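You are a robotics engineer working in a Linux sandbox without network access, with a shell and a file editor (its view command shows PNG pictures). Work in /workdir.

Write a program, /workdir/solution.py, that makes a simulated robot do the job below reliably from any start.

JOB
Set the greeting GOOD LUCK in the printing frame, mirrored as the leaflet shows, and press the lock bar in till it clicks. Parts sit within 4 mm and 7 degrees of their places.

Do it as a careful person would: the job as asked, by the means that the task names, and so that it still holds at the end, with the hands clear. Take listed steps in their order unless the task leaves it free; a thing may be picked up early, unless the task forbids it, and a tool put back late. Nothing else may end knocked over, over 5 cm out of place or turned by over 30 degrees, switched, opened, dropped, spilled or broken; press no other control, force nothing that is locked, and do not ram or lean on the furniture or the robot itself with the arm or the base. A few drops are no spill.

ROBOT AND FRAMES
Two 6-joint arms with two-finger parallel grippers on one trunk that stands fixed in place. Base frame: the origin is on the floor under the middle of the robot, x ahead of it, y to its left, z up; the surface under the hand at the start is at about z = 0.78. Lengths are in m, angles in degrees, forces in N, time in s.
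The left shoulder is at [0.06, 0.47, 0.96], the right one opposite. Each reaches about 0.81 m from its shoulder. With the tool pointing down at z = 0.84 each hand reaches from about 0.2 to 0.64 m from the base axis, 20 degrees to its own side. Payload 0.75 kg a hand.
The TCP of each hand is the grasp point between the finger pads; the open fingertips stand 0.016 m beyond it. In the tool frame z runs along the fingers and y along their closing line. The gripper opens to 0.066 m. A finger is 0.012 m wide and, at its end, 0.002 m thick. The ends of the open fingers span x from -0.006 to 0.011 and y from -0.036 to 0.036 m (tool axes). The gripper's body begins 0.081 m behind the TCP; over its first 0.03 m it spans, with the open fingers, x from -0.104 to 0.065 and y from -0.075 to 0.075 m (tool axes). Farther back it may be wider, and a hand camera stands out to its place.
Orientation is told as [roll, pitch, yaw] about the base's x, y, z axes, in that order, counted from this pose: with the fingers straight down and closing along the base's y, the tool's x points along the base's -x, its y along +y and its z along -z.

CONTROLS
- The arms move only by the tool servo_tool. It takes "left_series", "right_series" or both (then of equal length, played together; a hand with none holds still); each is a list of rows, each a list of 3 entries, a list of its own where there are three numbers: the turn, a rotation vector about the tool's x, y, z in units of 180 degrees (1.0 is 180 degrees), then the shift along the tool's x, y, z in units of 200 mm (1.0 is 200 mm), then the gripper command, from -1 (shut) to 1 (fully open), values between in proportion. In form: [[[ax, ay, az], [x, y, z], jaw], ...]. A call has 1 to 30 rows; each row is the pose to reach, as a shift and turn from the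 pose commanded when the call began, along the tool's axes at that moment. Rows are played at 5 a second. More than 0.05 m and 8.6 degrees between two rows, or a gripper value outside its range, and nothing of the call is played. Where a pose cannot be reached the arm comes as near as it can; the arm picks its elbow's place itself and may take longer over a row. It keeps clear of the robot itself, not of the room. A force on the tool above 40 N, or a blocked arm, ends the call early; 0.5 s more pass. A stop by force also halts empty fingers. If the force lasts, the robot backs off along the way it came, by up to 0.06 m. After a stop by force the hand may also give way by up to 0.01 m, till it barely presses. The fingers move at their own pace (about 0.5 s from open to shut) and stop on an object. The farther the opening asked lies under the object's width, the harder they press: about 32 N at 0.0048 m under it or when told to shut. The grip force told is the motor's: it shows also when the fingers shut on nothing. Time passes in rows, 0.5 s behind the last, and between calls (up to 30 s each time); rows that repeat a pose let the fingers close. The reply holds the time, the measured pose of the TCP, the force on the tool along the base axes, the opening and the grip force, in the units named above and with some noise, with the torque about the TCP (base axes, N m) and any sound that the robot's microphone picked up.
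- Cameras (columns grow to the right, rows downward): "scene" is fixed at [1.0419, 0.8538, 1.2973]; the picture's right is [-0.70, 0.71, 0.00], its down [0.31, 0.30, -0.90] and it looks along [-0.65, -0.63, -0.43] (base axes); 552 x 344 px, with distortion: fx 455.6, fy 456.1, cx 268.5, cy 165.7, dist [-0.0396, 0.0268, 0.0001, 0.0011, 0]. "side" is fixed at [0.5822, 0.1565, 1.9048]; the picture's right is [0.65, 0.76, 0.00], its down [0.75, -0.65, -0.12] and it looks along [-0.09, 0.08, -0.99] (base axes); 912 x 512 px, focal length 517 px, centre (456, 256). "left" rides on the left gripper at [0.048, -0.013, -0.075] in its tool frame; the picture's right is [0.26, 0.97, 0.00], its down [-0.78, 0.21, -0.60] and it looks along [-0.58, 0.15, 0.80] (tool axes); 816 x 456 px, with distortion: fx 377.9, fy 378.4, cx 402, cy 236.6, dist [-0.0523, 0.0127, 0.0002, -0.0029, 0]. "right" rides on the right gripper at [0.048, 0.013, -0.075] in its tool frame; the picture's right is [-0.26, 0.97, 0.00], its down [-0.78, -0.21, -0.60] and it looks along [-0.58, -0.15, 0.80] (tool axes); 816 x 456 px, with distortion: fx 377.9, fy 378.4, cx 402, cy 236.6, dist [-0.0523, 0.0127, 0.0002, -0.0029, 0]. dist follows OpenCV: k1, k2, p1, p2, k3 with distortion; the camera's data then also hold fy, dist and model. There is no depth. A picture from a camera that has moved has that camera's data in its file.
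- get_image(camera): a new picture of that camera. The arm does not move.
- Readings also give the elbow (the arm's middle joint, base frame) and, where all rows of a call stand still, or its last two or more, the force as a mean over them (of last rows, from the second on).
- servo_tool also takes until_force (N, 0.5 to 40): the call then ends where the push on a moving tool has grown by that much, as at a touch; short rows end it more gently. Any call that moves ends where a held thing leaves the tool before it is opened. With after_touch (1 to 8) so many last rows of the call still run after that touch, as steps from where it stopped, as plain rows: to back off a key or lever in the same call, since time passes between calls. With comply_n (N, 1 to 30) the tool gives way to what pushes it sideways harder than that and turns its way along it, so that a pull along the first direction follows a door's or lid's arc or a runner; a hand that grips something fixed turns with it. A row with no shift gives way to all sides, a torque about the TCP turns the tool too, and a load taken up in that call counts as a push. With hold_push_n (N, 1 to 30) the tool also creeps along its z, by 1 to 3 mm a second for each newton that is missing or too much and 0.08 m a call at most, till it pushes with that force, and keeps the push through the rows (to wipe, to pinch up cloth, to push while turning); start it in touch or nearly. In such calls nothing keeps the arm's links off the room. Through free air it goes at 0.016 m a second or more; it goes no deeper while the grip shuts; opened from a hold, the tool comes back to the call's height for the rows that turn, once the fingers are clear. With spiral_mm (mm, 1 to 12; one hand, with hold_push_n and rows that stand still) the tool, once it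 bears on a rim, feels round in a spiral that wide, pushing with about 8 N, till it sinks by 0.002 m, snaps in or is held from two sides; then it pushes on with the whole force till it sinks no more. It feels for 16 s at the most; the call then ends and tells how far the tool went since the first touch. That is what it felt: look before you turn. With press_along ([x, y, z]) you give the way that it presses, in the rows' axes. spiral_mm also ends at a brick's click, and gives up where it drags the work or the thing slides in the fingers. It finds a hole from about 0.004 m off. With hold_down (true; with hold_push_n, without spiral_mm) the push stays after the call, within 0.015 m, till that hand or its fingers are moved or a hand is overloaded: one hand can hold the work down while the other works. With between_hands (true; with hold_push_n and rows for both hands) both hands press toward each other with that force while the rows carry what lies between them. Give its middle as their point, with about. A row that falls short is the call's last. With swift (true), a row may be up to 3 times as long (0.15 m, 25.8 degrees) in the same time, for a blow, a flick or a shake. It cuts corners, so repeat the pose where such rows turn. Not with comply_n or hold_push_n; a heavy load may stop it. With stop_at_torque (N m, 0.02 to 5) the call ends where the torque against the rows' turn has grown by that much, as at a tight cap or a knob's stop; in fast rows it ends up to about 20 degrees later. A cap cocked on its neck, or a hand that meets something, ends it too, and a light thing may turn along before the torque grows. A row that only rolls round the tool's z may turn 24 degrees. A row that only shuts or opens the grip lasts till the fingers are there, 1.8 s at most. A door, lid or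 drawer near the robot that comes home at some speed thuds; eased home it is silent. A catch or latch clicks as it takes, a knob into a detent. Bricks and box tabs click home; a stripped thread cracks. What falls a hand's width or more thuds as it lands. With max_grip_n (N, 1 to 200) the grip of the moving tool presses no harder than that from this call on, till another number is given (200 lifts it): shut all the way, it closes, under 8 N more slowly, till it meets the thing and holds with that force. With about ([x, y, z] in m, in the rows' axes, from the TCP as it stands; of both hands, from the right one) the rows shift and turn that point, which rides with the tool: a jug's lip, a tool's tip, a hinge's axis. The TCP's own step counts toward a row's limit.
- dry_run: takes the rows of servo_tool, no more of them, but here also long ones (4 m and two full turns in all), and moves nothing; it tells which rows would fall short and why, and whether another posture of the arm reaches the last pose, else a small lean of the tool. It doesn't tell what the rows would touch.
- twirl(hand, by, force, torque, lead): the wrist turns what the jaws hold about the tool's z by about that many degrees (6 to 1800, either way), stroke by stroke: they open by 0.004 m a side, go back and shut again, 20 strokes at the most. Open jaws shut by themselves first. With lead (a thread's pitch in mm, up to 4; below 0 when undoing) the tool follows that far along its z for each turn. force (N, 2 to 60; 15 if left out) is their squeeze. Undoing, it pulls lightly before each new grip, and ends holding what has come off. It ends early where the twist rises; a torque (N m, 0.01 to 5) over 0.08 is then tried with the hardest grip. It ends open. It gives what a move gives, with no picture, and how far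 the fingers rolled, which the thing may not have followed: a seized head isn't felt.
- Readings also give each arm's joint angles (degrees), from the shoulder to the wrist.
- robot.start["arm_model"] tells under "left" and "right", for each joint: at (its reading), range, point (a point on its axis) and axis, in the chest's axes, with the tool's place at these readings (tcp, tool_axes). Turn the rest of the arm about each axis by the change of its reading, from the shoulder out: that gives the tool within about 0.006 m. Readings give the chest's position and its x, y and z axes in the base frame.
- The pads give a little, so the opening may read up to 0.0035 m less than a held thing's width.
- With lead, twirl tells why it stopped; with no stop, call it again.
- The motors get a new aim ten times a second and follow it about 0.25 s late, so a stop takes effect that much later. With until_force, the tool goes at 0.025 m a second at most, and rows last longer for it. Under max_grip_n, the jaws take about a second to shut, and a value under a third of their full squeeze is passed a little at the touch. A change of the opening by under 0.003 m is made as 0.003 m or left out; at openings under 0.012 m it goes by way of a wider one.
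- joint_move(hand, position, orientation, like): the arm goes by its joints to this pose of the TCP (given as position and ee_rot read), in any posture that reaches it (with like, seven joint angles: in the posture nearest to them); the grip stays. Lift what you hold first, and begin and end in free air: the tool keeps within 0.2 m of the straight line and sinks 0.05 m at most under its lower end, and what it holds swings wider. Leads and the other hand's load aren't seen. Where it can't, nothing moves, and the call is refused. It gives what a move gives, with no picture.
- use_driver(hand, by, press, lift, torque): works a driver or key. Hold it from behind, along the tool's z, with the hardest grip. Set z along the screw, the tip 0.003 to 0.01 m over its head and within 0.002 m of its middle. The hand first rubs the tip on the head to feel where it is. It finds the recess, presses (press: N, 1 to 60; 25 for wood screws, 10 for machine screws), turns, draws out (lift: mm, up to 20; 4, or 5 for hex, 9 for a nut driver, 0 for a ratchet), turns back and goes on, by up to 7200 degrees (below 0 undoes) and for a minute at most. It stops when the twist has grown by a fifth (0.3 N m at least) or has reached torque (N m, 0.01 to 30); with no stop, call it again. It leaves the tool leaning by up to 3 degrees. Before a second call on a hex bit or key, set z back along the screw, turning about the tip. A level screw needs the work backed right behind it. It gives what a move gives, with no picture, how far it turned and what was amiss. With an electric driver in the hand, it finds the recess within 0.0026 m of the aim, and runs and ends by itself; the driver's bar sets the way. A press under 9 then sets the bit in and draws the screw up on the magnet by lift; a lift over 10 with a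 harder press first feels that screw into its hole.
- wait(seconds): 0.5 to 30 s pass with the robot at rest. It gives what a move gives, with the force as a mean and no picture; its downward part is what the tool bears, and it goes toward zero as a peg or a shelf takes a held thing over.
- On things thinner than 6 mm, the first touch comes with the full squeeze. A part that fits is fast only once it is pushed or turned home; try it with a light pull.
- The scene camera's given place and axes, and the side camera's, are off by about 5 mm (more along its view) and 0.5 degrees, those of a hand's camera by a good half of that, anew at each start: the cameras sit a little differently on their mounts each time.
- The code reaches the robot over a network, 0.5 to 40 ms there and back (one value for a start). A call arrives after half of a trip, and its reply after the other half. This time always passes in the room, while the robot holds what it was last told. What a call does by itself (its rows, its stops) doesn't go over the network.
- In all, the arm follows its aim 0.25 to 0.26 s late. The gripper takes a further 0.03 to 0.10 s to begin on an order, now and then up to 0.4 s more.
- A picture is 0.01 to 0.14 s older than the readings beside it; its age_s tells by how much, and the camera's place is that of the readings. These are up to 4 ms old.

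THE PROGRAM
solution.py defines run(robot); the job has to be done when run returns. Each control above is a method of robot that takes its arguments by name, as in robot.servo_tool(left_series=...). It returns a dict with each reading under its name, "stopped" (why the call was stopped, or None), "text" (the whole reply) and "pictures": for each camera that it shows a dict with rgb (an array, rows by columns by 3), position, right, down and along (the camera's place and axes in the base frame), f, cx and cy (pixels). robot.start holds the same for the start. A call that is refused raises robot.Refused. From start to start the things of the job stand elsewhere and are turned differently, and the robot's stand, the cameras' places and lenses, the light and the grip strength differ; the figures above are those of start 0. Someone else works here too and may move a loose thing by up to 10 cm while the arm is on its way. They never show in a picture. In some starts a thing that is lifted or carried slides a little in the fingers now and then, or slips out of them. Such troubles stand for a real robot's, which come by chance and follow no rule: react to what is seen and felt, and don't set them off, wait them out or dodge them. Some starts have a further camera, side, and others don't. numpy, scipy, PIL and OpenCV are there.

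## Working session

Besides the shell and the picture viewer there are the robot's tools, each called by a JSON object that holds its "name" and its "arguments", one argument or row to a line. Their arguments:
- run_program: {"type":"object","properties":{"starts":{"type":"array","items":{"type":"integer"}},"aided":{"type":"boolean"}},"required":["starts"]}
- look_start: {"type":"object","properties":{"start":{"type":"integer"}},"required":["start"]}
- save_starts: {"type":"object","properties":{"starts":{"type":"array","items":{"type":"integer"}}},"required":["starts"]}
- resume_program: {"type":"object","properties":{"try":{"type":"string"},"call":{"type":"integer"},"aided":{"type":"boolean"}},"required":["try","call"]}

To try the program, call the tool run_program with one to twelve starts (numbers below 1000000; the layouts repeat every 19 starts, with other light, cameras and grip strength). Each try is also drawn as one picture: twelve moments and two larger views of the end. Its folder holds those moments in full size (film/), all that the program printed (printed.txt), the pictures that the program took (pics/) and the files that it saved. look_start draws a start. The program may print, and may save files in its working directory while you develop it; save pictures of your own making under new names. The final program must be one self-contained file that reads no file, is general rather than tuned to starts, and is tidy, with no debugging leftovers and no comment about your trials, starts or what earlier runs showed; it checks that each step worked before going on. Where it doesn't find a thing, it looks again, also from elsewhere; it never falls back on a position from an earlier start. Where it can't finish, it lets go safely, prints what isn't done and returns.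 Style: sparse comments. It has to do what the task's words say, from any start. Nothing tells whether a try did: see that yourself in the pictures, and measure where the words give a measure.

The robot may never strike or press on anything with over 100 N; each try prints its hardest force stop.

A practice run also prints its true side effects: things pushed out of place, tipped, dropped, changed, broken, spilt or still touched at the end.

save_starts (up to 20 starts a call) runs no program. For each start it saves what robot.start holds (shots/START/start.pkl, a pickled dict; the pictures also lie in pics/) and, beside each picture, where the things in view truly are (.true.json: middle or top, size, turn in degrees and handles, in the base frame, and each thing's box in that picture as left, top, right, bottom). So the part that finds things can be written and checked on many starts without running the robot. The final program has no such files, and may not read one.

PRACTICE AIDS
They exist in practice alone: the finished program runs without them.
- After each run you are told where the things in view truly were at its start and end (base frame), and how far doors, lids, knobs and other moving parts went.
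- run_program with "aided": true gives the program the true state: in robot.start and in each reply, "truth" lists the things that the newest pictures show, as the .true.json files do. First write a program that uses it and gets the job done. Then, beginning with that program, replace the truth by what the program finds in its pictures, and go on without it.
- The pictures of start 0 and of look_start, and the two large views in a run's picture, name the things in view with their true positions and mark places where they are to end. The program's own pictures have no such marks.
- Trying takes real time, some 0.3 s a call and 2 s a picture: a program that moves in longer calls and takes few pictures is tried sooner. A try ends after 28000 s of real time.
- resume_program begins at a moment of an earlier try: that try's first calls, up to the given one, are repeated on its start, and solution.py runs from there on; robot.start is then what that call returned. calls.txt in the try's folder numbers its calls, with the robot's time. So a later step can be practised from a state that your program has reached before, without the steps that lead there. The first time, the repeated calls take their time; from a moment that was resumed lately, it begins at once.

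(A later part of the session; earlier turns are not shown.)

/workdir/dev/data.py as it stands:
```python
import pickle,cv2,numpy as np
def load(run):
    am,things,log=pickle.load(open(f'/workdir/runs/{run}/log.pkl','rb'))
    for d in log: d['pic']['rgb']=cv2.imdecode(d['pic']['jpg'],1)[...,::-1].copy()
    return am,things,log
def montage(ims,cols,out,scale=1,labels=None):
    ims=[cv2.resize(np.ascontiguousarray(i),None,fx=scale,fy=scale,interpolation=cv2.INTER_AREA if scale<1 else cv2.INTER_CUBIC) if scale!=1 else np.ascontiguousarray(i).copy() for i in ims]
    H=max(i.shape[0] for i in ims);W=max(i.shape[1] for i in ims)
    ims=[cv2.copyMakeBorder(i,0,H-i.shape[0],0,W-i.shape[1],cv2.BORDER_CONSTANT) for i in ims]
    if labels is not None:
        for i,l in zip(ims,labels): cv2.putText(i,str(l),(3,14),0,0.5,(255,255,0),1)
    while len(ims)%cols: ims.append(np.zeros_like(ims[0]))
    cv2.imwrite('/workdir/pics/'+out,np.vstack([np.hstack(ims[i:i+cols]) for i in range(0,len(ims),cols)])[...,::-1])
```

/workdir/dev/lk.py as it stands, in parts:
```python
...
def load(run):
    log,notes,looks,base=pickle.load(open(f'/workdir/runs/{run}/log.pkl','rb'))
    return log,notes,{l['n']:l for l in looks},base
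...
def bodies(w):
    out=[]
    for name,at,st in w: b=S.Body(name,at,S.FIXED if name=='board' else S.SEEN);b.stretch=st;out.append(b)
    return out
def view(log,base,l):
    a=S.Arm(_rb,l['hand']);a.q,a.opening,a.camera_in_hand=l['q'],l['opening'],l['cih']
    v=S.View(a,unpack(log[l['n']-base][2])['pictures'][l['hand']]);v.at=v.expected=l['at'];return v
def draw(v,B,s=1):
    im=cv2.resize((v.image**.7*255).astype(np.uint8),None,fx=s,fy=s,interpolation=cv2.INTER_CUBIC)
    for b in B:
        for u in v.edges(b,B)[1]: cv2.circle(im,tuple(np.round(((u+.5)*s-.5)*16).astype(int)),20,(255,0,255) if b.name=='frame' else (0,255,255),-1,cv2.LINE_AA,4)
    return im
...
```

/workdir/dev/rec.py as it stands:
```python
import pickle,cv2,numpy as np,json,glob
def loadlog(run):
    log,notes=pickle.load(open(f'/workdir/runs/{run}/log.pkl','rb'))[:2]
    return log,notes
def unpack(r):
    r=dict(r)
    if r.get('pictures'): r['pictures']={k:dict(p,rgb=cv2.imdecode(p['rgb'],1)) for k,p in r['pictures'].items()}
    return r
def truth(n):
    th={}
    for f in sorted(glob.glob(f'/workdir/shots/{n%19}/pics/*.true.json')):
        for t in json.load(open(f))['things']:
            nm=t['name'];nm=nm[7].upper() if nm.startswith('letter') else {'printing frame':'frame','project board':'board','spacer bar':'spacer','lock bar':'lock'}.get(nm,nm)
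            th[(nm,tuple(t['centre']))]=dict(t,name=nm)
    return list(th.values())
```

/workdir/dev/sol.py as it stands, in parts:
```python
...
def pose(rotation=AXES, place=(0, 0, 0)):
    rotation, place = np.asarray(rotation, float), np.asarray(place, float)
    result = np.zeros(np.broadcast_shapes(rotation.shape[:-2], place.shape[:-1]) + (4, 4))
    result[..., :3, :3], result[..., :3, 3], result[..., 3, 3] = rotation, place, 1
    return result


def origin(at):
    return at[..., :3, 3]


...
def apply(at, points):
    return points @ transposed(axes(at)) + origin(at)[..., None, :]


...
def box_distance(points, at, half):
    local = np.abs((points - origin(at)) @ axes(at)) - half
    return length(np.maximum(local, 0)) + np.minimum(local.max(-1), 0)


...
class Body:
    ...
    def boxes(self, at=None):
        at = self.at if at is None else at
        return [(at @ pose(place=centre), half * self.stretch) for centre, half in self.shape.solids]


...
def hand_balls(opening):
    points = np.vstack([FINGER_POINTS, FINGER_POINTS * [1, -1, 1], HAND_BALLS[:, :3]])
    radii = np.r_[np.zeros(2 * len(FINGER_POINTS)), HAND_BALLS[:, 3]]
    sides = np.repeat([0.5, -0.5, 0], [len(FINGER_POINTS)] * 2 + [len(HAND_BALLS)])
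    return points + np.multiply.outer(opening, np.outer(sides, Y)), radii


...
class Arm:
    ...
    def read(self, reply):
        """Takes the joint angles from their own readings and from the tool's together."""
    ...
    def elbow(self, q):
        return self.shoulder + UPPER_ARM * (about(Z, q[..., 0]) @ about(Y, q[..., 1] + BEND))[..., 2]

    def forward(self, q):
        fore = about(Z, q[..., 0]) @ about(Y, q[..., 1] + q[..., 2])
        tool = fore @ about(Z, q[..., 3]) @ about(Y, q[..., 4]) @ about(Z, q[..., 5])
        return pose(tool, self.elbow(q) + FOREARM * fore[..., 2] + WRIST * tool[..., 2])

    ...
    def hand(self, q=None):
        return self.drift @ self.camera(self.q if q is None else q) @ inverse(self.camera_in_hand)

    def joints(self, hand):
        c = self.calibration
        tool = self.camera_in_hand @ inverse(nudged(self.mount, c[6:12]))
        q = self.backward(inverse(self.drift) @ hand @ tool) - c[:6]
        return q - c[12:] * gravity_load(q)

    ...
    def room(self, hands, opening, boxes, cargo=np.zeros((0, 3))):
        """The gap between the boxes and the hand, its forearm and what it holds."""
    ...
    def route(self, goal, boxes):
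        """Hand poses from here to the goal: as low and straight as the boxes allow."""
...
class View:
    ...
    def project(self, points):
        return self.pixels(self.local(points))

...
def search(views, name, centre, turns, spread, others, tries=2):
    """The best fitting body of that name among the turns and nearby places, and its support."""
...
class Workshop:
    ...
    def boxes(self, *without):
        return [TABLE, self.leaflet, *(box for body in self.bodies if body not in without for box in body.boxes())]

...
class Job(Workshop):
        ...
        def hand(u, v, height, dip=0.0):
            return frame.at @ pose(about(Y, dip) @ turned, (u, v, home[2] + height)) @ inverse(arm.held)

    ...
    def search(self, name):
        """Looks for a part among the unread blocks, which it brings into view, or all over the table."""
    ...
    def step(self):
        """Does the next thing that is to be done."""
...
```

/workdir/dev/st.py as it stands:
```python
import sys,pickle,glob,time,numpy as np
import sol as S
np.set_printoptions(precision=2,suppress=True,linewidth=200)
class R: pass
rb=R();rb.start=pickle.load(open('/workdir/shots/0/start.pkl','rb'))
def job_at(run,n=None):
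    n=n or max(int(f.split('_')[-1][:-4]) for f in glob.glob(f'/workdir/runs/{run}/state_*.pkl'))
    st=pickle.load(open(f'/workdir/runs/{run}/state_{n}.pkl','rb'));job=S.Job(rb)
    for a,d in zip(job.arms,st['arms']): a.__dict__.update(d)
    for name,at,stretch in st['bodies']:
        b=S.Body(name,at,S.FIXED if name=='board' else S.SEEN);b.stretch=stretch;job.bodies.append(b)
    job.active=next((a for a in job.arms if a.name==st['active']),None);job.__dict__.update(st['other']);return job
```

View /workdir/start0/pics/000_side.png

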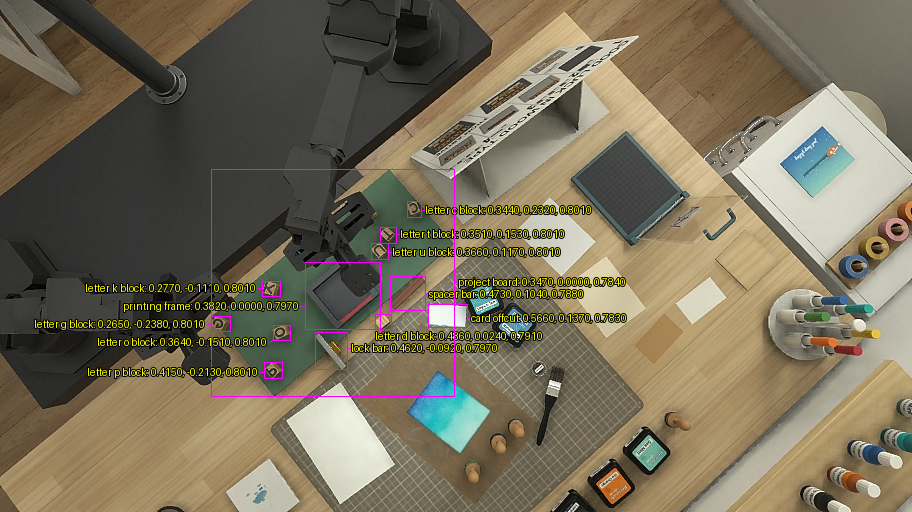

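```bash
cd /workdir/dev; export OMP_NUM_THREADS=1; cat > t12.py <<'EOF'
from st import *
import lk,re
np.set_printoptions(precision=0)
for run in sys.argv[1:]:
    log,notes,looks,base=lk.load(run);job=job_at(run);seen=0
    for k,(n,kw,r) in enumerate(log):
        m=re.search(r'(left|right) hand out of reach.*?row (\d+) \((.*)',r.get('text',''))
        if m and seen<3:
            seen+=1;a=job.arms[m[1]=='right'];a.read(r)
            h=a.forward(a.q)@S.FINGERTIPS
            p,rad=S.hand_balls(a.opening);P=S.apply(h,p)
            d=S.box_distance(P,S.pose(place=(-.12,0,.78)),np.array([.3,.7,.053]))-rad
            j=d.argmin();w=S.apply(h,np.array([[0,0,-.216]]))[0]
            print(run,k+base,'gap %.0f'%(d[j]*1000),p[j]*1000,P[j]*1000,'wrist',w*1000,'elbow',a.elbow(a.q)*1000,'x',h[:3,0]*100,'load',kw[a.name+'_series'][-1][2])
EOF
python3 t12.py 016_start19 016_start27 016_start29 016_start33 016_start35; python3 -c "
import pickle;s=pickle.load(open('/workdir/shots/0/start.pkl','rb'));print(s.keys());print(s['arm_model']['left']);print(s['text'][:1500])"
```

```text
016_start19 216 gap 7 [ -91.  -14. -129.] [140. 100. 854.] wrist [150.  90. 980.] elbow [ 103.  285. 1200.] x [48. 50. 72.] load -1.0
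016_start19 230 gap 10 [ -91.  -14. -129.] [124. 120. 857.] wrist [133. 109. 983.] elbow [  94.  297. 1210.] x [52. 45. 73.] load -1.0
016_start19 244 gap 10 [ -91.  -14. -129.] [122. 122. 857.] wrist [131. 111. 983.] elbow [  93.  298. 1211.] x [52. 45. 72.] load -1.0
016_start27 110 gap 107 [ -5. -36.   0.] [118. 378. 940.] wrist [ 191.  406. 1145.] elbow [ -64.  529. 1233.] x [-93.   7.  35.] load 1.0
016_start27 129 gap 108 [ -5. -36.   0.] [ 91. 364. 941.] wrist [ 179.  369. 1141.] elbow [ -36.  550. 1239.] x [-87.  29.  40.] load 1.0
016_start27 132 gap 107 [-5. 36.  0.] [117. 432. 940.] wrist [ 182.  372. 1140.] elbow [ -37.  547. 1240.] x [-85.  35.  40.] load 1.0
016_start29 197 gap 9 [ -91.   14. -129.] [130.  62. 856.] wrist [126.  65. 982.] elbow [  91.  274. 1192.] x [64. 23. 74.] load -1.0
016_start29 199 gap 9 [ -91.   14. -129.] [136.  59. 856.] wrist [144.  54. 982.] elbow [ 100.  268. 1186.] x [70. 21. 69.] load -1.0
016_start33 224 gap 93 [-5. 36.  0.] [152. 532. 926.] wrist [ 238.  503. 1125.] elbow [ -27.  455. 1253.] x [-70.  58.  41.] load 1.0
016_start35 269 gap 4 [ -91.  -14. -129.] [189.  31. 849.] wrist [174.  33. 975.] elbow [ 116.  252. 1167.] x [46. 44. 77.] load -1.0
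dict_keys(['stopped', 'text', 'time_s', 'left_position', 'left_ee_rot', 'left_force', 'left_torque', 'left_width', 'left_finger_force', 'left_joint angles', 'left_elbow', 'right_position', 'right_ee_rot', 'right_force', 'right_torque', 'right_width', 'right_finger_force', 'right_joint angles', 'right_elbow', 'chest position', 'chest axes', 'pictures', 'arm_model'])
{'at': [53.84, 25.72, 0.0, 59.13, -0.04, 96.21, 53.53], 'range': [[-175.0, 175.0], [-104.0, 70.0], [0.0, 0.0], [2.0, 178.0], [-175.0, 175.0], [-105.0, 126.0], [-175.0, 175.0]], 'point': [[0.06, 0.47, -0.048], [0.06, 0.47, 0.0], [0.06, 0.47, 0.0], [0.1685, 0.3216, 0.2444], [0.286, 0.1607, 0.2624], [0.3448, 0.0803, 0.2713], [0.3437, 0.0819, 0.1666]], 'axis': [[0.0, 0.0, -1.0], [0.8074, 0.59, 0.0], [0.0, 0.0, 0.0], [0.8074, 0.59, 0.0], [-0.5877, 0.8041, -0.0897], [0.8073, 0.5901, 0.0007], [0.0103, -0.0154, 0.9998]], 'slides': [False, False, False, False, False, False, False], 'tcp': [0.3428, 0.0834, 0.0716], 'tool_axes': [[-0.9999, 0.0045, 0.0096], [0.0047, 0.9999, 0.0153], [-0.0095, 0.0154, -0.9998]]}
time_s: 0.0
left_position: [0.3429, 0.0833, 1.0316]
left_ee_rot: [0.9, 0.6, -0.3]
left_force: [0.7, -0.8, 1.2]
left_torque: [0.02, 0.02, -0.01]
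left_width: 0.066
left_finger_force: 0.0
left_joint angles: [53.8, 25.7, 0.0, 59.1, 0.0, 96.2, 53.5]
left_elbow: [0.1691, 0.3221, 1.2041]
right_position: [0.3187, -0.1524, 1.067]
right_ee_rot: [-0.6, 0.5, 0.2]
right_force: [0.0, -0.3, -0.3]
right_torque: [-0.02, -0.01, 0.01]
right_width: 0.066
right_finger_force: 0.0
right_joint angles: [50.9, 10.5, 0.0, 75.1, 0.1, 95.2, 50.6]
right_elbow: [0.131, -0.3818, 1.2438]
chest position: [0.0001, 0.0, 0.9601]
chest axes: [[1.0, -0.0002, 0.0], [0.0002, 1.0, 0.0], [0.0, 0.0, 1.0]]
```

```bash
cd /workdir/runs; for s in 19 21 29 35; do echo == $s; grep -E "RECOVER|plan|SHIFT" 016_start$s/trace.txt | sed 's/  */ /g' | cut -c1-125 | head -34; done
```

```text
== 19
 63 127 plan 0.1s G right axis 1 lean 8 -> 8 [ 265. -234.7 799.5] -> [409.1 -28.7 805. ] SLOT
 81 191 plan 0.1s O right axis 1 lean 8 -> 8 [ 362.4 -146.5 799.6] -> [408.8 -10.2 804.4] SLOT
 99 229 plan 0.1s O left axis 1 lean 8 -> 8 [261. 9.3 799.6] -> [408.5 15.8 804.4] SLOT
 102 239 RECOVER the O is not where it was
 114 258 plan 0.1s O left axis 1 lean 8 -> 8 [283.2 -37.7 799.5] -> [408.6 16.3 804.7] SLOT
 141 324 plan 24.2s block left axis 2 lean 16 -> 15 [482.5 31.2 791.2] -> [259.7 223.5 800. ] stage
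 176 424 plan 23.7s block left axis 1 lean 1 -> 1 [258. 225.6 800.2] -> [311.6 114.3 799.1] stage
 209 527 plan 7.9s block left axis 1 lean 36 -> 53 [312.2 115.9 799.4] -> [259.7 223.5 799.4] stage
 216 566 RECOVER the left arm fell short
 230 607 RECOVER the left arm fell short
 244 644 RECOVER the left arm fell short
 258 679 RECOVER the left arm fell short
 272 716 RECOVER the left arm fell short
 286 758 RECOVER the left arm fell short
 300 796 RECOVER the left arm fell short
 314 834 RECOVER the left arm fell short
 328 878 RECOVER the left arm fell short
 342 915 RECOVER the left arm fell short
 356 951 RECOVER the left arm fell short
 370 989 RECOVER the left arm fell short
 384 1024 RECOVER the left arm fell short
 398 1062 RECOVER the left arm fell short
 404 1076 RECOVER the left arm was stopped: stopped in row 8 (left hand): the held thing left the tool; the commanded pose is
== 21
 63 131 SHIFT [478.2 -8.4 794.1]
 75 185 SHIFTED [449.4 -40.4 793.9] False
 86 206 plan 14.4s block right axis 1 lean 21 -> 23 [ 586.3 -124.1 793.7] -> [ 363.8 -183.3 800.6] stage
 121 295 plan 5.2s block right axis 0 lean 38 -> 53 [ 362.9 -183.1 801.6] -> [ 363.8 -183.3 799.8] stage
 196 488 plan 4.9s block right axis 0 lean 38 -> 53 [ 362.3 -182.1 800.4] -> [ 363.8 -183.3 801.5] stage
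 271 676 plan 5.4s block right axis 0 lean 37 -> 53 [ 364.3 -182.4 801.5] -> [ 363.8 -183.3 799.6] stage
 296 733 plan 0.1s G right axis 1 lean 8 -> 7 [ 364.2 -183. 800. ] -> [419.7 -5. 804.4] SLOT
 314 762 plan 0.1s O left axis 1 lean 15 -> 15 [415.5 147.1 799.5] -> [419. -27.7 804.5] SLOT
 332 793 plan 0.1s O left axis 1 lean 15 -> 15 [542.6 112.4 799.5] -> [418.9 -50.9 804.6] SLOT
 348 817 plan 0.1s D right axis 1 lean 1 -> 1 [ 467.2 -133.2 799.6] -> [418.6 -73.4 804.6] SLOT
 368 850 plan 0.1s spacer left axis 1 lean 23 -> 23 [372. 99.4 796.9] -> [439.2 -40. 802. ] SLOT
 398 897 plan 8.3s L left axis 0 lean 8 -> 8 [499.6 121.9 799.5] -> [394.8 256.6 799.4] stage
 413 936 plan 0.1s L left axis 1 lean 15 -> 15 [394.7 257. 799.4] -> [460.3 -5.2 804.3] SLOT
 431 964 plan 5.4s U left axis 1 lean 1 -> 1 [473.7 250.7 799.3] -> [364.3 36.7 799.5] stage
 445 996 plan 0.1s U right axis 1 lean 15 -> 15 [363.4 37. 799.5] -> [455.4 -24.5 804.4] SLOT
 466 1041 plan 6.0s C left axis 0 lean 26 -> 38 [566.6 253.6 795.8] -> [364.3 36.7 799.5] stage
 481 1076 plan 0.1s C right axis 1 lean 8 -> 8 [365.5 36.3 799.5] -> [456.1 -46.9 804.4] SLOT
 499 1110 plan 5.9s K right axis 0 lean 8 -> 8 [372.1 -13.3 799.5] -> [ 363.9 -133.3 799.6] stage
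 515 1153 plan 0.1s K right axis 1 lean 8 -> 8 [ 362.2 -132. 799.6] -> [456.4 -70.6 804.4] SLOT
 534 1194 plan 26.3s lock right axis 2 lean 1 -> 1 [ 435.4 -183.3 798. ] -> [ 383.8 -153.4 798. ] stage
 548 1244 RECOVER there is no way to move the U
 561 1272 RECOVER there is no way to move the U
 575 1320 plan 13.9s lock right axis 0 lean 38 -> 53 [ 383.1 -152.9 794.8] -> [ 383.8 -153.4 794.6] stage
 592 1381 RECOVER there is no way to move the L
 606 1412 plan 0.2s lock right axis 0 lean 8 -> 8 [ 383. -153.8 794.6] -> [477. -37.6 799.3] SLOT
 615 1450 RECOVER the lock has slipped in the fingers
 637 1502 plan 0.2s lock right axis 0 lean 8 -> 8 [ 364.2 -103.7 794.6] -> [477.4 -38. 799.4] SLOT
 645 1514 RECOVER the lock has slipped in the fingers
 667 1560 plan 0.1s lock right axis 0 lean 8 -> 8 [ 362.9 -104. 794.6] -> [476.2 -37.6 799.6] SLOT
== 29
 63 133 SHIFT [459.9 59.1 793.6]
 63 133 plan 7.1s U left axis 0 lean 1 -> 1 [355.5 54. 800. ] -> [312.3 129.7 799.4] stage
 78 188 SHIFTED [459.9 59.1 793.6] True
 78 188 SHIFT [459.9 59.1 793.6]
 91 209 SHIFTED [416.7 66.8 793.6] False
 91 209 plan 8.1s G right axis 1 lean 1 -> 1 [ 260.8 -142.4 800.1] -> [262.6 -0.3 799.4] stage
 107 248 plan 0.1s G left axis 1 lean 1 -> 1 [262.8 0.3 799.4] -> [371.5 76.1 804.2] SLOT
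 126 285 plan 0.1s O left axis 1 lean 8 -> 8 [362.8 -48.2 799.4] -> [385.5 59.7 804.2] SLOT
 156 334 plan 26.2s block left axis 1 lean 2 -> 1 [479.8 171.9 789.8] -> [262.3 149.7 800. ] stage
 190 434 plan 7.9s block left axis 1 lean 38 -> 53 [263.4 152.4 799.9] -> [262.3 149.7 799.3] stage
 200 469 RECOVER row 1 steps farther than a row can; nothing moved
 201 469 RECOVER row 1 steps farther than a row can; nothing moved
 202 469 RECOVER row 1 steps farther than a row can; nothing moved
 203 469 RECOVER row 1 steps farther than a row can; nothing moved
 204 469 RECOVER row 1 steps farther than a row can; nothing moved
 205 469 RECOVER row 1 steps farther than a row can; nothing moved
 206 469 RECOVER row 1 steps farther than a row can; nothing moved
 207 469 RECOVER row 1 steps farther than a row can; nothing moved
 208 469 RECOVER row 1 steps farther than a row can; nothing moved
 209 469 RECOVER row 1 steps farther than a row can; nothing moved
 210 469 RECOVER row 1 steps farther than a row can; nothing moved
 211 469 RECOVER row 1 steps farther than a row can; nothing moved
 212 469 RECOVER row 1 steps farther than a row can; nothing moved
 213 469 RECOVER row 1 steps farther than a row can; nothing moved
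 214 469 RECOVER row 1 steps farther than a row can; nothing moved
 215 469 RECOVER row 1 steps farther than a row can; nothing moved
 216 469 RECOVER row 1 steps farther than a row can; nothing moved
== 35
 63 124 SHIFT [482.2 31.4 794.2]
 77 176 SHIFTED [452.7 62.4 793.8] False
 77 176 plan 5.2s G left axis 1 lean 1 -> 1 [466.8 150.3 799.5] -> [400.4 266.2 799.5] stage
 91 205 plan 0.1s G left axis 1 lean 15 -> 15 [399.7 266.1 799.5] -> [489.4 33.8 804.3] SLOT
 108 233 plan 5.2s O right axis 1 lean 8 -> 8 [485.9 -71.7 799.5] -> [312.6 -92. 799.4] stage
 123 266 plan 0.1s O left axis 1 lean 15 -> 15 [313.6 -92.7 799.4] -> [485.6 56.6 804.3] SLOT
 144 312 plan 0.1s O left axis 1 lean 16 -> 15 [518.2 142.8 796.8] -> [481.7 78.7 804.3] SLOT
 161 336 plan 0.1s D left axis 1 lean 1 -> 1 [343.9 -25.4 799.5] -> [478.1 100. 804.3] SLOT
 180 375 plan 0.1s spacer left axis 1 lean 8 -> 8 [386.8 -22. 796.9] -> [464.5 62.7 801.7] SLOT
 209 414 plan 0.1s L left axis 1 lean 8 -> 8 [297.1 288.9 799.5] -> [452.3 23.5 804.3] SLOT
 236 465 plan 19.5s block left axis 2 lean 2 -> 8 [537.5 250.4 793.8] -> [400.4 266.2 800.7] stage
 261 544 plan 6.6s U left axis 1 lean 37 -> 53 [399.8 266.9 800.8] -> [326.5 87.8 799.5] stage
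 269 586 RECOVER the left arm fell short
 270 586 RECOVER row 1 steps farther than a row can; nothing moved
 271 586 RECOVER row 1 steps farther than a row can; nothing moved
 272 586 RECOVER row 1 steps farther than a row can; nothing moved
 273 586 RECOVER row 1 steps farther than a row can; nothing moved
 274 586 RECOVER row 1 steps farther than a row can; nothing moved
 275 586 RECOVER row 1 steps farther than a row can; nothing moved
 276 586 RECOVER row 1 steps farther than a row can; nothing moved
 277 586 RECOVER row 1 steps farther than a row can; nothing moved
 278 586 RECOVER row 1 steps farther than a row can; nothing moved
 279 586 RECOVER row 1 steps farther than a row can; nothing moved
 280 586 RECOVER row 1 steps farther than a row can; nothing moved
 281 586 RECOVER row 1 steps farther than a row can; nothing moved
 282 586 RECOVER row 1 steps farther than a row can; nothing moved
 283 586 RECOVER row 1 steps farther than a row can; nothing moved
 284 586 RECOVER row 1 steps farther than a row can; nothing moved
 285 586 RECOVER row 1 steps farther than a row can; nothing moved
```

```bash
cd /workdir/runs; for s in 27 33; do echo == $s; grep -E "RECOVER|plan|SHIFT|stock" 016_start$s/trace.txt | sed 's/  */ /g' | cut -c1-135 | head -16; done; cd ../dev; cat ed.py; cat > t13.py <<'EOF'
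from st import *
job=job_at(sys.argv[1],int(sys.argv[2]))
print(job.leaflet[0][:3,3],job.leaflet[1],job.leaflet[0][:3,:3])
for a in job.arms: print(a.name,np.degrees(a.q),S.origin(a.hand()))
def travel(arm,goal):
    print('goal',arm.name,S.origin(goal),np.degrees(arm.joints(goal)),'room',arm.room(np.array([arm.hand(),goal]),S.FULL_OPENING,job.boxes()))
    for k,b in enumerate(job.boxes()):
        g=arm.room(np.array([arm.hand(),goal]),S.FULL_OPENING,[b])
        if g.min()<.02: print(k,S.origin(b[0]),g)
    p=arm.route(goal,job.boxes());print('ok');raise SystemExit
job.travel=travel
job.step()
EOF
export OMP_NUM_THREADS=1; python3 t13.py 016_start27 94 2>&1 | tail -12; python3 t13.py 016_start33 196 2>&1 | tail -12
```

```text
== 27
 63 127 stock 54s 26 board(392,-103,5 T0) frame(508,-61,14 T5) spacer(335,-274,17 T0) lock(296,-218,18 T90) Q(333,51,20 T0) T(397,50,20
 63 127 SHIFT [507.5 -60.8 794.3]
 76 179 SHIFTED [478.4 -84.3 793.8] False
 76 179 plan 0.1s G right axis 1 lean 1 -> 1 [ 408.2 -150.9 799.5] -> [ 498.7 -125.8 804.3] SLOT
 94 207 plan 6.9s O left axis 0 lean 8 -> 8 [431. 103.8 800.3] -> [312.6 -12.6 799.5] stage
 95 219 RECOVER the left hand has no free way
 107 235 stock 21s 5 board(392,-103,5 T0) frame(478,-84,14 T0) spacer(334,-274,17 T0) lock(296,-218,18 T90) Q(333,51,20 T0) T(397,50,20
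 107 235 plan 7.2s O left axis 0 lean 8 -> 8 [431. 103.8 800.3] -> [312.6 -12.6 799.5] stage
 107 235 RECOVER the left hand has no free way
 114 273 RECOVER row 1 steps farther than a row can; nothing moved
 126 288 stock 24s 5 board(392,-103,5 T0) frame(478,-84,14 T0) spacer(334,-274,17 T0) lock(296,-218,18 T90) Q(333,51,20 T0) T(397,50,20
 126 288 plan 7.7s O left axis 0 lean 8 -> 8 [431. 103.8 800.3] -> [312.6 -12.6 799.5] stage
 126 288 RECOVER the left hand has no free way
 129 322 RECOVER the left arm fell short
 132 324 RECOVER the left arm fell short
 133 324 RECOVER row 1 steps farther than a row can; nothing moved
== 33
 63 128 stock 57s 26 board(346,-69,5 T0) frame(380,-68,14 T0) spacer(277,-36,17 T0) lock(323,-297,18 T90) O(329,38,20 T0) D(393,-161,20
 63 128 SHIFT [380.2 -68.1 794.3]
 63 128 plan 5.4s D right axis 0 lean 1 -> 1 [ 393.5 -160.9 800.5] -> [ 266.5 -111.2 799.6] stage
 78 182 SHIFTED [380.6 -67.4 793.9] True
 78 182 SHIFT [380.6 -67.4 793.9]
 89 219 SHIFTED [ 344.8 -119.6 793.9] False
 89 219 plan 0.1s G right axis 1 lean 1 -> 1 [ 453.5 -172.1 799.6] -> [ 376.2 -153.4 804.4] SLOT
 109 251 plan 0.1s O right axis 1 lean 1 -> 1 [ 256.2 -224.5 799.6] -> [ 375.7 -130.7 804.5] SLOT
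 128 281 plan 0.1s O right axis 1 lean 8 -> 8 [329.4 37.7 800.1] -> [ 375.3 -108. 804.5] SLOT
 146 307 plan 0.1s D right axis 1 lean 1 -> 1 [ 265.7 -112.3 799.6] -> [374.8 -86. 804.5] SLOT
 163 336 plan 0.1s spacer right axis 1 lean 1 -> 1 [276.6 -36.1 796.9] -> [ 355.1 -119.9 802. ] SLOT
 196 385 plan 8.4s L left axis 0 lean 8 -> 8 [388.1 171.3 800.2] -> [293.7 -0.4 799.6] stage
 197 399 RECOVER the left hand has no free way
 209 416 stock 10s 5 board(346,-69,5 T0) frame(346,-119,14 T0) lock(323,-297,18 T90) T(346,85,20 T0) K(255,-268,20 T0) Q(281,83,20 T0) 
 209 416 plan 7.8s L left axis 0 lean 8 -> 8 [388.1 171.3 800.2] -> [293.7 -0.4 799.6] stage
 209 416 RECOVER the left hand has no free way
def sub(f,a,b,n=1):
    f='/workdir/src/'+f if '/' not in f else f
    s=open(f).read(); assert a in s,(f,a); open(f,'w').write(s.replace(a,b) if n==0 else s.replace(a,b,n))
def cut(f,a,b,new):
    f='/workdir/src/'+f if '/' not in f else f
    s=open(f).read(); i=s.index(a); j=s.index(b,i+1) if b else len(s); open(f,'w').write(s[:i]+new+s[j:])
    ~~~~~~~~~^^^^^^^^^^^^^^^^^^^^^^^^^^^^^^^^^^^^^^^^^^^^^^^^^^^^^^
  File "/workdir/dev/sol.py", line 1780, in move
    arm.held, arm.load = self.grasp(arm, body, hold, width), body
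                         ~~~~~~~~~~^^^^^^^^^^^^^^^^^^^^^^^^
  File "/workdir/dev/sol.py", line 1615, in grasp
    self.travel(arm, shifted(body.at @ hold, HOVER * Z))
    ~~~~~~~~~~~^^^^^^^^^^^^^^^^^^^^^^^^^^^^^^^^^^^^^^^^^
  File "/workdir/dev/t13.py", line 10, in travel
    p=arm.route(goal,job.boxes());print('ok');raise SystemExit
  File "/workdir/dev/sol.py", line 541, in route
    raise Trouble(f'the {self.name} hand has no free way')
sol.Trouble: the left hand has no free way
    ~~~~~~~~~^^^^^^^^^^^^^^^^^^^^^^^^^^^^^^^^^^^^^^^^^^^^^^^^^^^^^^
  File "/workdir/dev/sol.py", line 1780, in move
    arm.held, arm.load = self.grasp(arm, body, hold, width), body
                         ~~~~~~~~~~^^^^^^^^^^^^^^^^^^^^^^^^
  File "/workdir/dev/sol.py", line 1615, in grasp
    self.travel(arm, shifted(body.at @ hold, HOVER * Z))
    ~~~~~~~~~~~^^^^^^^^^^^^^^^^^^^^^^^^^^^^^^^^^^^^^^^^^
  File "/workdir/dev/t13.py", line 10, in travel
    p=arm.route(goal,job.boxes());print('ok');raise SystemExit
  File "/workdir/dev/sol.py", line 541, in route
    raise Trouble(f'the {self.name} hand has no free way')
sol.Trouble: the left hand has no free way
```

```bash
cd /workdir/dev; export OMP_NUM_THREADS=1; python3 t13.py 016_start27 94 2>/dev/null; python3 t13.py 016_start33 196 2>/dev/null; grep -n "stock" ../runs/016_start33/trace.txt | head -3 | cut -c1-400
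```

```text
[0.38 0.38 0.92] [0.16 0.22 0.01] [[ 0.5   0.   -0.87]
 [-0.    1.    0.  ]
 [ 0.87  0.    0.5 ]]
left [-26.08 -37.08 115.42   0.89 101.29 -25.43] [0.2  0.4  1.08]
right [ 38.21  49.22  51.61   1.09  77.7  -34.6 ] [ 0.5  -0.13  0.84]
goal left [0.43 0.1  0.83] [-46.84  35.7   78.3    6.7   60.22 133.79] room [ 0.04 -0.01]
1 [0.38 0.38 0.92] [ 0.04 -0.01]
[0.34 0.45 0.91] [0.16 0.22 0.01] [[ 0.5   0.07 -0.86]
 [-0.03  1.    0.06]
 [ 0.87  0.    0.5 ]]
left [-26.9  -37.23 115.71   0.39 101.52 -23.03] [0.2  0.4  1.08]
right [ 51.47  27.61  91.78  -5.72  56.69 -37.89] [ 0.37 -0.12  0.84]
goal left [0.39 0.17 0.83] [-45.9   28.52  91.05   7.36  64.29  59.55] room [0.04 0.02]
1:  63   128 stock 57s 26 board(346,-69,5 T0) frame(380,-68,14 T0) spacer(277,-36,17 T0) lock(323,-297,18 T90) O(329,38,20 T0) D(393,-161,20 T0) T(345,84,20 T0) G(453,-172,21 T0) K(255,-268,20 T0) Q(281,83,20 T0) L(388,171,20 T0) O(257,-224,20 T0) P(419,-280,21 T0) U(445,198,16 T30) block(480,102,12 T2)
139: 209   416 stock 10s 5 board(346,-69,5 T0) frame(346,-119,14 T0) lock(323,-297,18 T90) T(346,85,20 T0) K(255,-268,20 T0) Q(281,83,20 T0) L(388,171,20 T0) P(419,-280,20 T0) U(445,198,16 T30) block(480,102,12 T2) G(377,-153,25 T0) O(376,-130,25 T0) O(376,-107,25 T0) D(374,-84,25 T0) spacer(356,-119,22 T0)
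144: 221   452 stock 7s 5 board(346,-69,5 T0) frame(346,-119,14 T0) lock(323,-297,18 T90) T(346,85,20 T0) K(255,-268,20 T0) Q(281,83,20 T0) L(388,171,20 T0) P(419,-280,20 T0) U(445,198,16 T30) block(480,102,12 T2) G(377,-153,25 T0) O(376,-130,25 T0) O(376,-107,25 T0) D(374,-84,25 T0) spacer(356,-119,22 T0)
```

```bash
cd /workdir/runs; awk '$1>=606' 016_start21/trace.txt | sed 's/look [0-9.]*s drift \[[^]]*\]/L/; s/  */ /g' | cut -c1-170 | grep -v stock | head -90
```

```text
 606 1412 STEP
 606 1412 plan 0.2s lock right axis 0 lean 8 -> 8 [ 383. -153.8 794.6] -> [477. -37.6 799.3] SLOT
 609 1440 L | lock [-0.2 0.1 -0. -0. -0. -0.3] s0.73/132
 610 1443 line 14 [ 0.1 -0.5 -0.1 0. 0.3 0.1] F [1. 1. 2.]
 611 1445 line 18 [ 0.1 -0.4 0.6 0.1 0.3 0.1] F [1. 1. 2.]
 612 1446 grip 0.0 -> 27.0 F 28
 613 1447 line 32 [-0.5 0.6 -1.9 0. 0. 0.2] F [ 1. 0. -4.]
 615 1450 L | frame [-0.2 -0.1 -0. -0. 0. 0.3] s0.90/68 | held [-0.7 0. -0.5 -0. -4. -0.1] s0.83/100 | slot [ -2.8 -12.4 36.2 -3.8 0.2 0.2]
 615 1450 RECOVER the lock has slipped in the fingers
 616 1452 line 26 [ 0.1 0.1 -0.3 -0. 0. -0.2] F [-8. -7. -2.]
 631 1493 L | held [ 0. 0. -0.2 -0.2 0.1 0.1] s0.76/99
 632 1496 line 22 [-0.2 -0.3 -0.8 -0.1 0.4 -0. ] F [1. 0. 2.]
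 633 1497 line 7 [-0.3 -0.5 0.2 -0.1 0.2 -0.2] F [ 1. 2. 10.]
 634 1499 grip 36.5 -> 37.0 F 0
 635 1501 line 32 [ 0.3 0.3 -1. -0.1 -0.1 0.1] F [-0. 0. -4.]
 636 1502 grip 66.0 -> 66.0 F 0
 637 1502 L | fr [-0.3 -1.3 0. ] | lock [ 0.6 0.1 0. -0. 0. -0. ] s0.67/126
 637 1502 STEP
 637 1502 plan 0.2s lock right axis 0 lean 8 -> 8 [ 364.2 -103.7 794.6] -> [477.4 -38. 799.4] SLOT
 639 1504 L | lock [ 0.4 -0.1 0. 0. -0. -0.1] s0.77/132
 640 1507 line 13 [-0.9 0.2 0. -0. 0.2 0.2] F [0. 0. 3.]
 641 1508 line 18 [-1.1 0.4 -0.4 -0.1 0.3 0.4] F [0. 1. 2.]
 642 1509 grip 0.0 -> 27.0 F 28
 643 1511 line 32 [ 0. -0.5 -2.1 -0.2 -0. -0. ] F [ 1. 1. -6.]
 645 1514 L | frame [ 0.1 -0.1 -0.1 0. 0. -0. ] s0.91/70 | held [-0.4 -0. -0.4 0. -4.4 0.3] s0.81/94 | slot [ -2.8 -11.8 36.8 -4.2 0. -0.4]
 645 1514 RECOVER the lock has slipped in the fingers
 646 1516 line 26 [-0.3 0. -1. 0. 0. -0.2] F [-6. -7. -2.]
 661 1552 L | held [-0.3 -0. 1.1 -0. -1. -0.1] s0.70/95
 662 1554 line 21 [-0.9 -0.3 -0.9 -0.1 0.4 -0.2] F [1. 1. 2.]
 663 1555 line 7 [-0.6 -0.3 0.4 0.2 0.1 -0.2] F [-0. 1. 4.]
 664 1557 grip 36.5 -> 37.0 F 0
 665 1558 line 32 [ 0.4 0.8 -0.6 -0.1 -0. 0. ] F [ 2. 2. -3.]
 666 1560 grip 66.0 -> 66.0 F 0
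 667 1560 L | lock [-0.9 -0.3 0. -0. 0. 0.2] s0.61/126
 667 1560 STEP
 667 1560 plan 0.1s lock right axis 0 lean 8 -> 8 [ 362.9 -104. 794.6] -> [476.2 -37.6 799.6] SLOT
 669 1562 L | lock [-0.2 0.1 0.3 -0.1 -2.7 -0.2] s0.81/132
 670 1564 line 13 [-0.4 0.2 0.2 0.2 0.4 0. ] F [1. 2. 3.]
 671 1566 line 18 [-0.6 -0.3 -0.9 -0.2 0.1 0. ] F [-1. -2. 1.]
 672 1567 grip 0.0 -> 27.0 F 28
 673 1569 line 32 [-1.1 0.2 -1.7 0. 0.1 0.1] F [ 0. 0. -4.]
 675 1572 L | frame [ 1.9 -0.4 -0.2 0. 0. -0.1] s0.93/69 | held [ 0.1 0. 1.2 0.1 -1.9 0.2] s0.86/98 | slot [-2.2 -9.5 34.7 -2.1 0. 0. ]
 676 1573 line 8 uv [-0.2 0. -0.6 -0. -0.1 -0. ] F [-9. 10. -1.]
 677 1575 line 13 uv [-1.3 1.1 -1.8 0.4 0.3 -0.2] F [-7. 7. 3.]
 678 1577 line 12 uv [-2.1 -2.5 -1.7 0. 0.3 -0.2] F [ 13. -14. -2.]
 679 1579 line 4 uv [ 2.3 -2.4 12.6 -0.8 -1. -0.5] F [-1. 1. 2.]
 680 1582 line 22 uv [-1.6 -1.7 1.4 0.1 0.5 -0.3] F [ 10. -10. 0.]
 681 1582 L | held [ 0. -0.1 0.7 -1. 5.4 0.6] s0.83/30 | slot [ 0. -1.8 2.2 5.7 -0.5 -0.5]
 682 1584 push 10 [-1. -0.6 -2.2 -0.1 0.1 0.1] [-5.5, -5.0, 10.3]
 683 1585 push 14 [-0.9 -0.6 -2.3 -0.1 0.1 0.1] [-3.5, -2.9, 14.9]
 684 1586 push 18 [-1. -0.6 -2.4 -0.3 0.2 0.1] [0.3, 1.8, 19.3]
 684 1587 TEXT heard: snap
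 685 1587 push 22 [-0.3 -0.6 -3.3 -0.2 0. 0.1] [8.2, 8.9, 23.1]
 686 1588 push 0 [-0.2 0.2 -0. 0.1 -0.1 -0. ] [9.7, 10.0, 4.2]
 687 1589 grip 31.5 -> 31.0 F 0
 688 1590 line 32 uv [-0.1 0.4 -1.1 0. -0. -0.2] F [ 2. -2. -4.]
 689 1591 grip 66.0 -> 66.0 F 0
 690 1591 L | lock [-0. -0.6 -0. -0. 0. 0.3] s0.82/50 | slot [ 0. -1.6 0. 0. -0. 0.6]
 691 1594 line 32 uv [-0.4 1.3 -8.1 0.4 0.1 0.3] F [-2. 3. -2.]
```

```bash
cd /workdir/dev; export OMP_NUM_THREADS=1; python3 lk.py 016_start21 609 615 669 681; python3 - <<'EOF'
import lk,sol as S,numpy as np
log,notes,looks,base=lk.load('016_start21')
for n in (609,615,639,645,669,675,681,690):
    l=looks[n]
    t=[t for t in log[n][2].get('truth',[]) if 'lock' in t['name']]
    b=l['load'] or [w for w in l['after'] if w[0]=='lock'][0]
    print(n,t and {k:v for k,v in t[0].items() if k in('centre','tilt','yaw','size','top')},b[1][:3,3]*1000,np.degrees(np.arccos(b[1][2,2])),b[1][:3,2]*57.3)
EOF
```

```text
615 lock bar 0 92.0 [-4.   0.3  5.4]
681 lock bar 3 91.0 [-3.3 -0.1  6.4]
609 {'centre': [0.41, -0.005, 0.806], 'size': [0.022, 0.025, 0.023], 'yaw': 92.0, 'tilt': 0} [ 382.8 -153.7  794.6] 0.0332602983801578 [ 0.   0.  57.3]
615 {'centre': [0.41, -0.005, 0.806], 'size': [0.022, 0.025, 0.023], 'yaw': 92.0, 'tilt': 0} [490.  -40.3 835.6] 3.8437977971032473 [-3.8  0.1 57.2]
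639 {'centre': [0.41, -0.005, 0.806], 'size': [0.022, 0.025, 0.023], 'yaw': 92.0, 'tilt': 0} [ 364.6 -103.7  794.6] 0.033064206247173406 [ 0.   0.  57.3]
645 {'centre': [0.41, -0.005, 0.806], 'size': [0.022, 0.025, 0.023], 'yaw': 92.0, 'tilt': 0} [489.4 -40.6 836.1] 4.173787778448213 [-4.2 -0.1 57.1]
669 {'centre': [0.41, -0.005, 0.806], 'size': [0.022, 0.025, 0.023], 'yaw': 92.0, 'tilt': 0} [ 362.7 -103.9  794.9] 2.7148669532422485 [-2.7  0.1 57.2]
675 {'centre': [0.41, -0.005, 0.806], 'size': [0.022, 0.025, 0.023], 'yaw': 92.0, 'tilt': 0} [487.  -40.  834.1] 2.044426033766637 [-2.   0.  57.3]
681 {'centre': [0.41, -0.006, 0.806], 'size': [0.022, 0.025, 0.023], 'yaw': 91.0, 'tilt': 0} [478.3 -37.9 801.6] 5.7005365312443494 [ 5.7 -0.4 57. ]
690 {'centre': [0.41, -0.006, 0.806], 'size': [0.022, 0.025, 0.023], 'yaw': 91.0, 'tilt': 0} [477.8 -38.9 799.4] 0.03823695145366122 [-0.   0.  57.3]
```

View /workdir/pics/m.png

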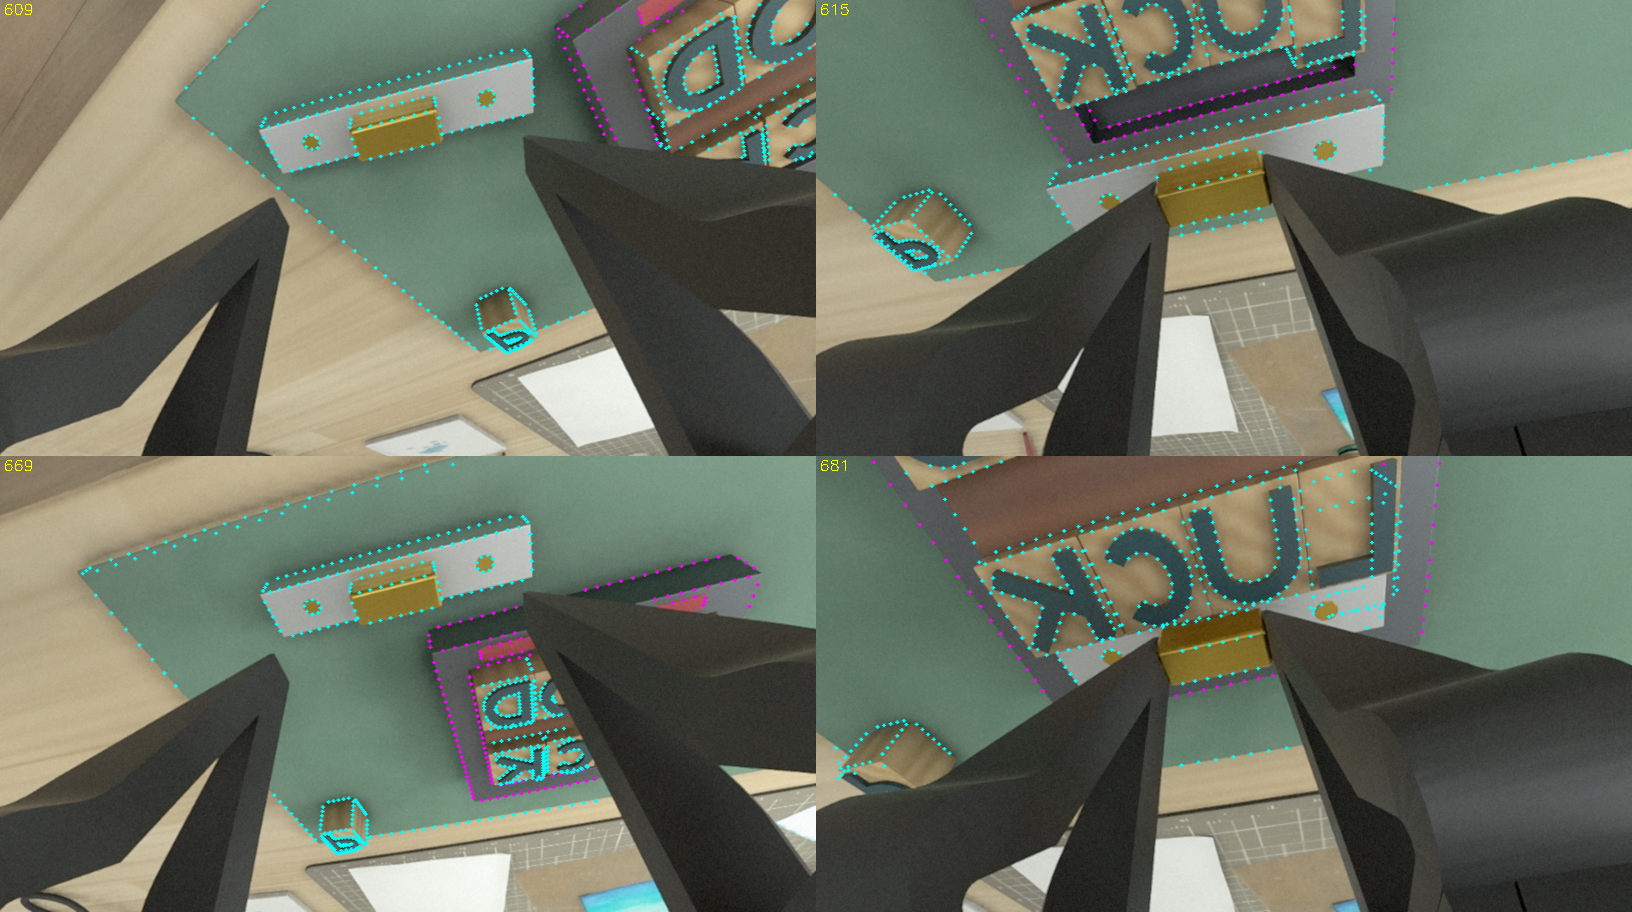

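```bash
cd /workdir/dev; export OMP_NUM_THREADS=1; cat > t14.py <<'EOF'
import lk,sol as S,numpy as np,cv2
from data import montage
log,notes,looks,base=lk.load('016_start21');ims=[]
for n in (609,615,669,690):
    l=looks[n];v=lk.view(log,base,l);B=lk.bodies(l['after']+([l['load']] if l['load'] else []))
    b=[b for b in B if b.name=='lock'][0];u=v.project(b.centre+.008*S.Z)
    im=lk.draw(v,B,5);x,y=(u*5).astype(int);ims.append(im[max(y-230,0):y+230,x-400:x+400])
montage(ims,2,'m.png',1,[str(n) for n in (609,615,669,690)])
EOF
python3 t14.py
```

```text
(no output)
```

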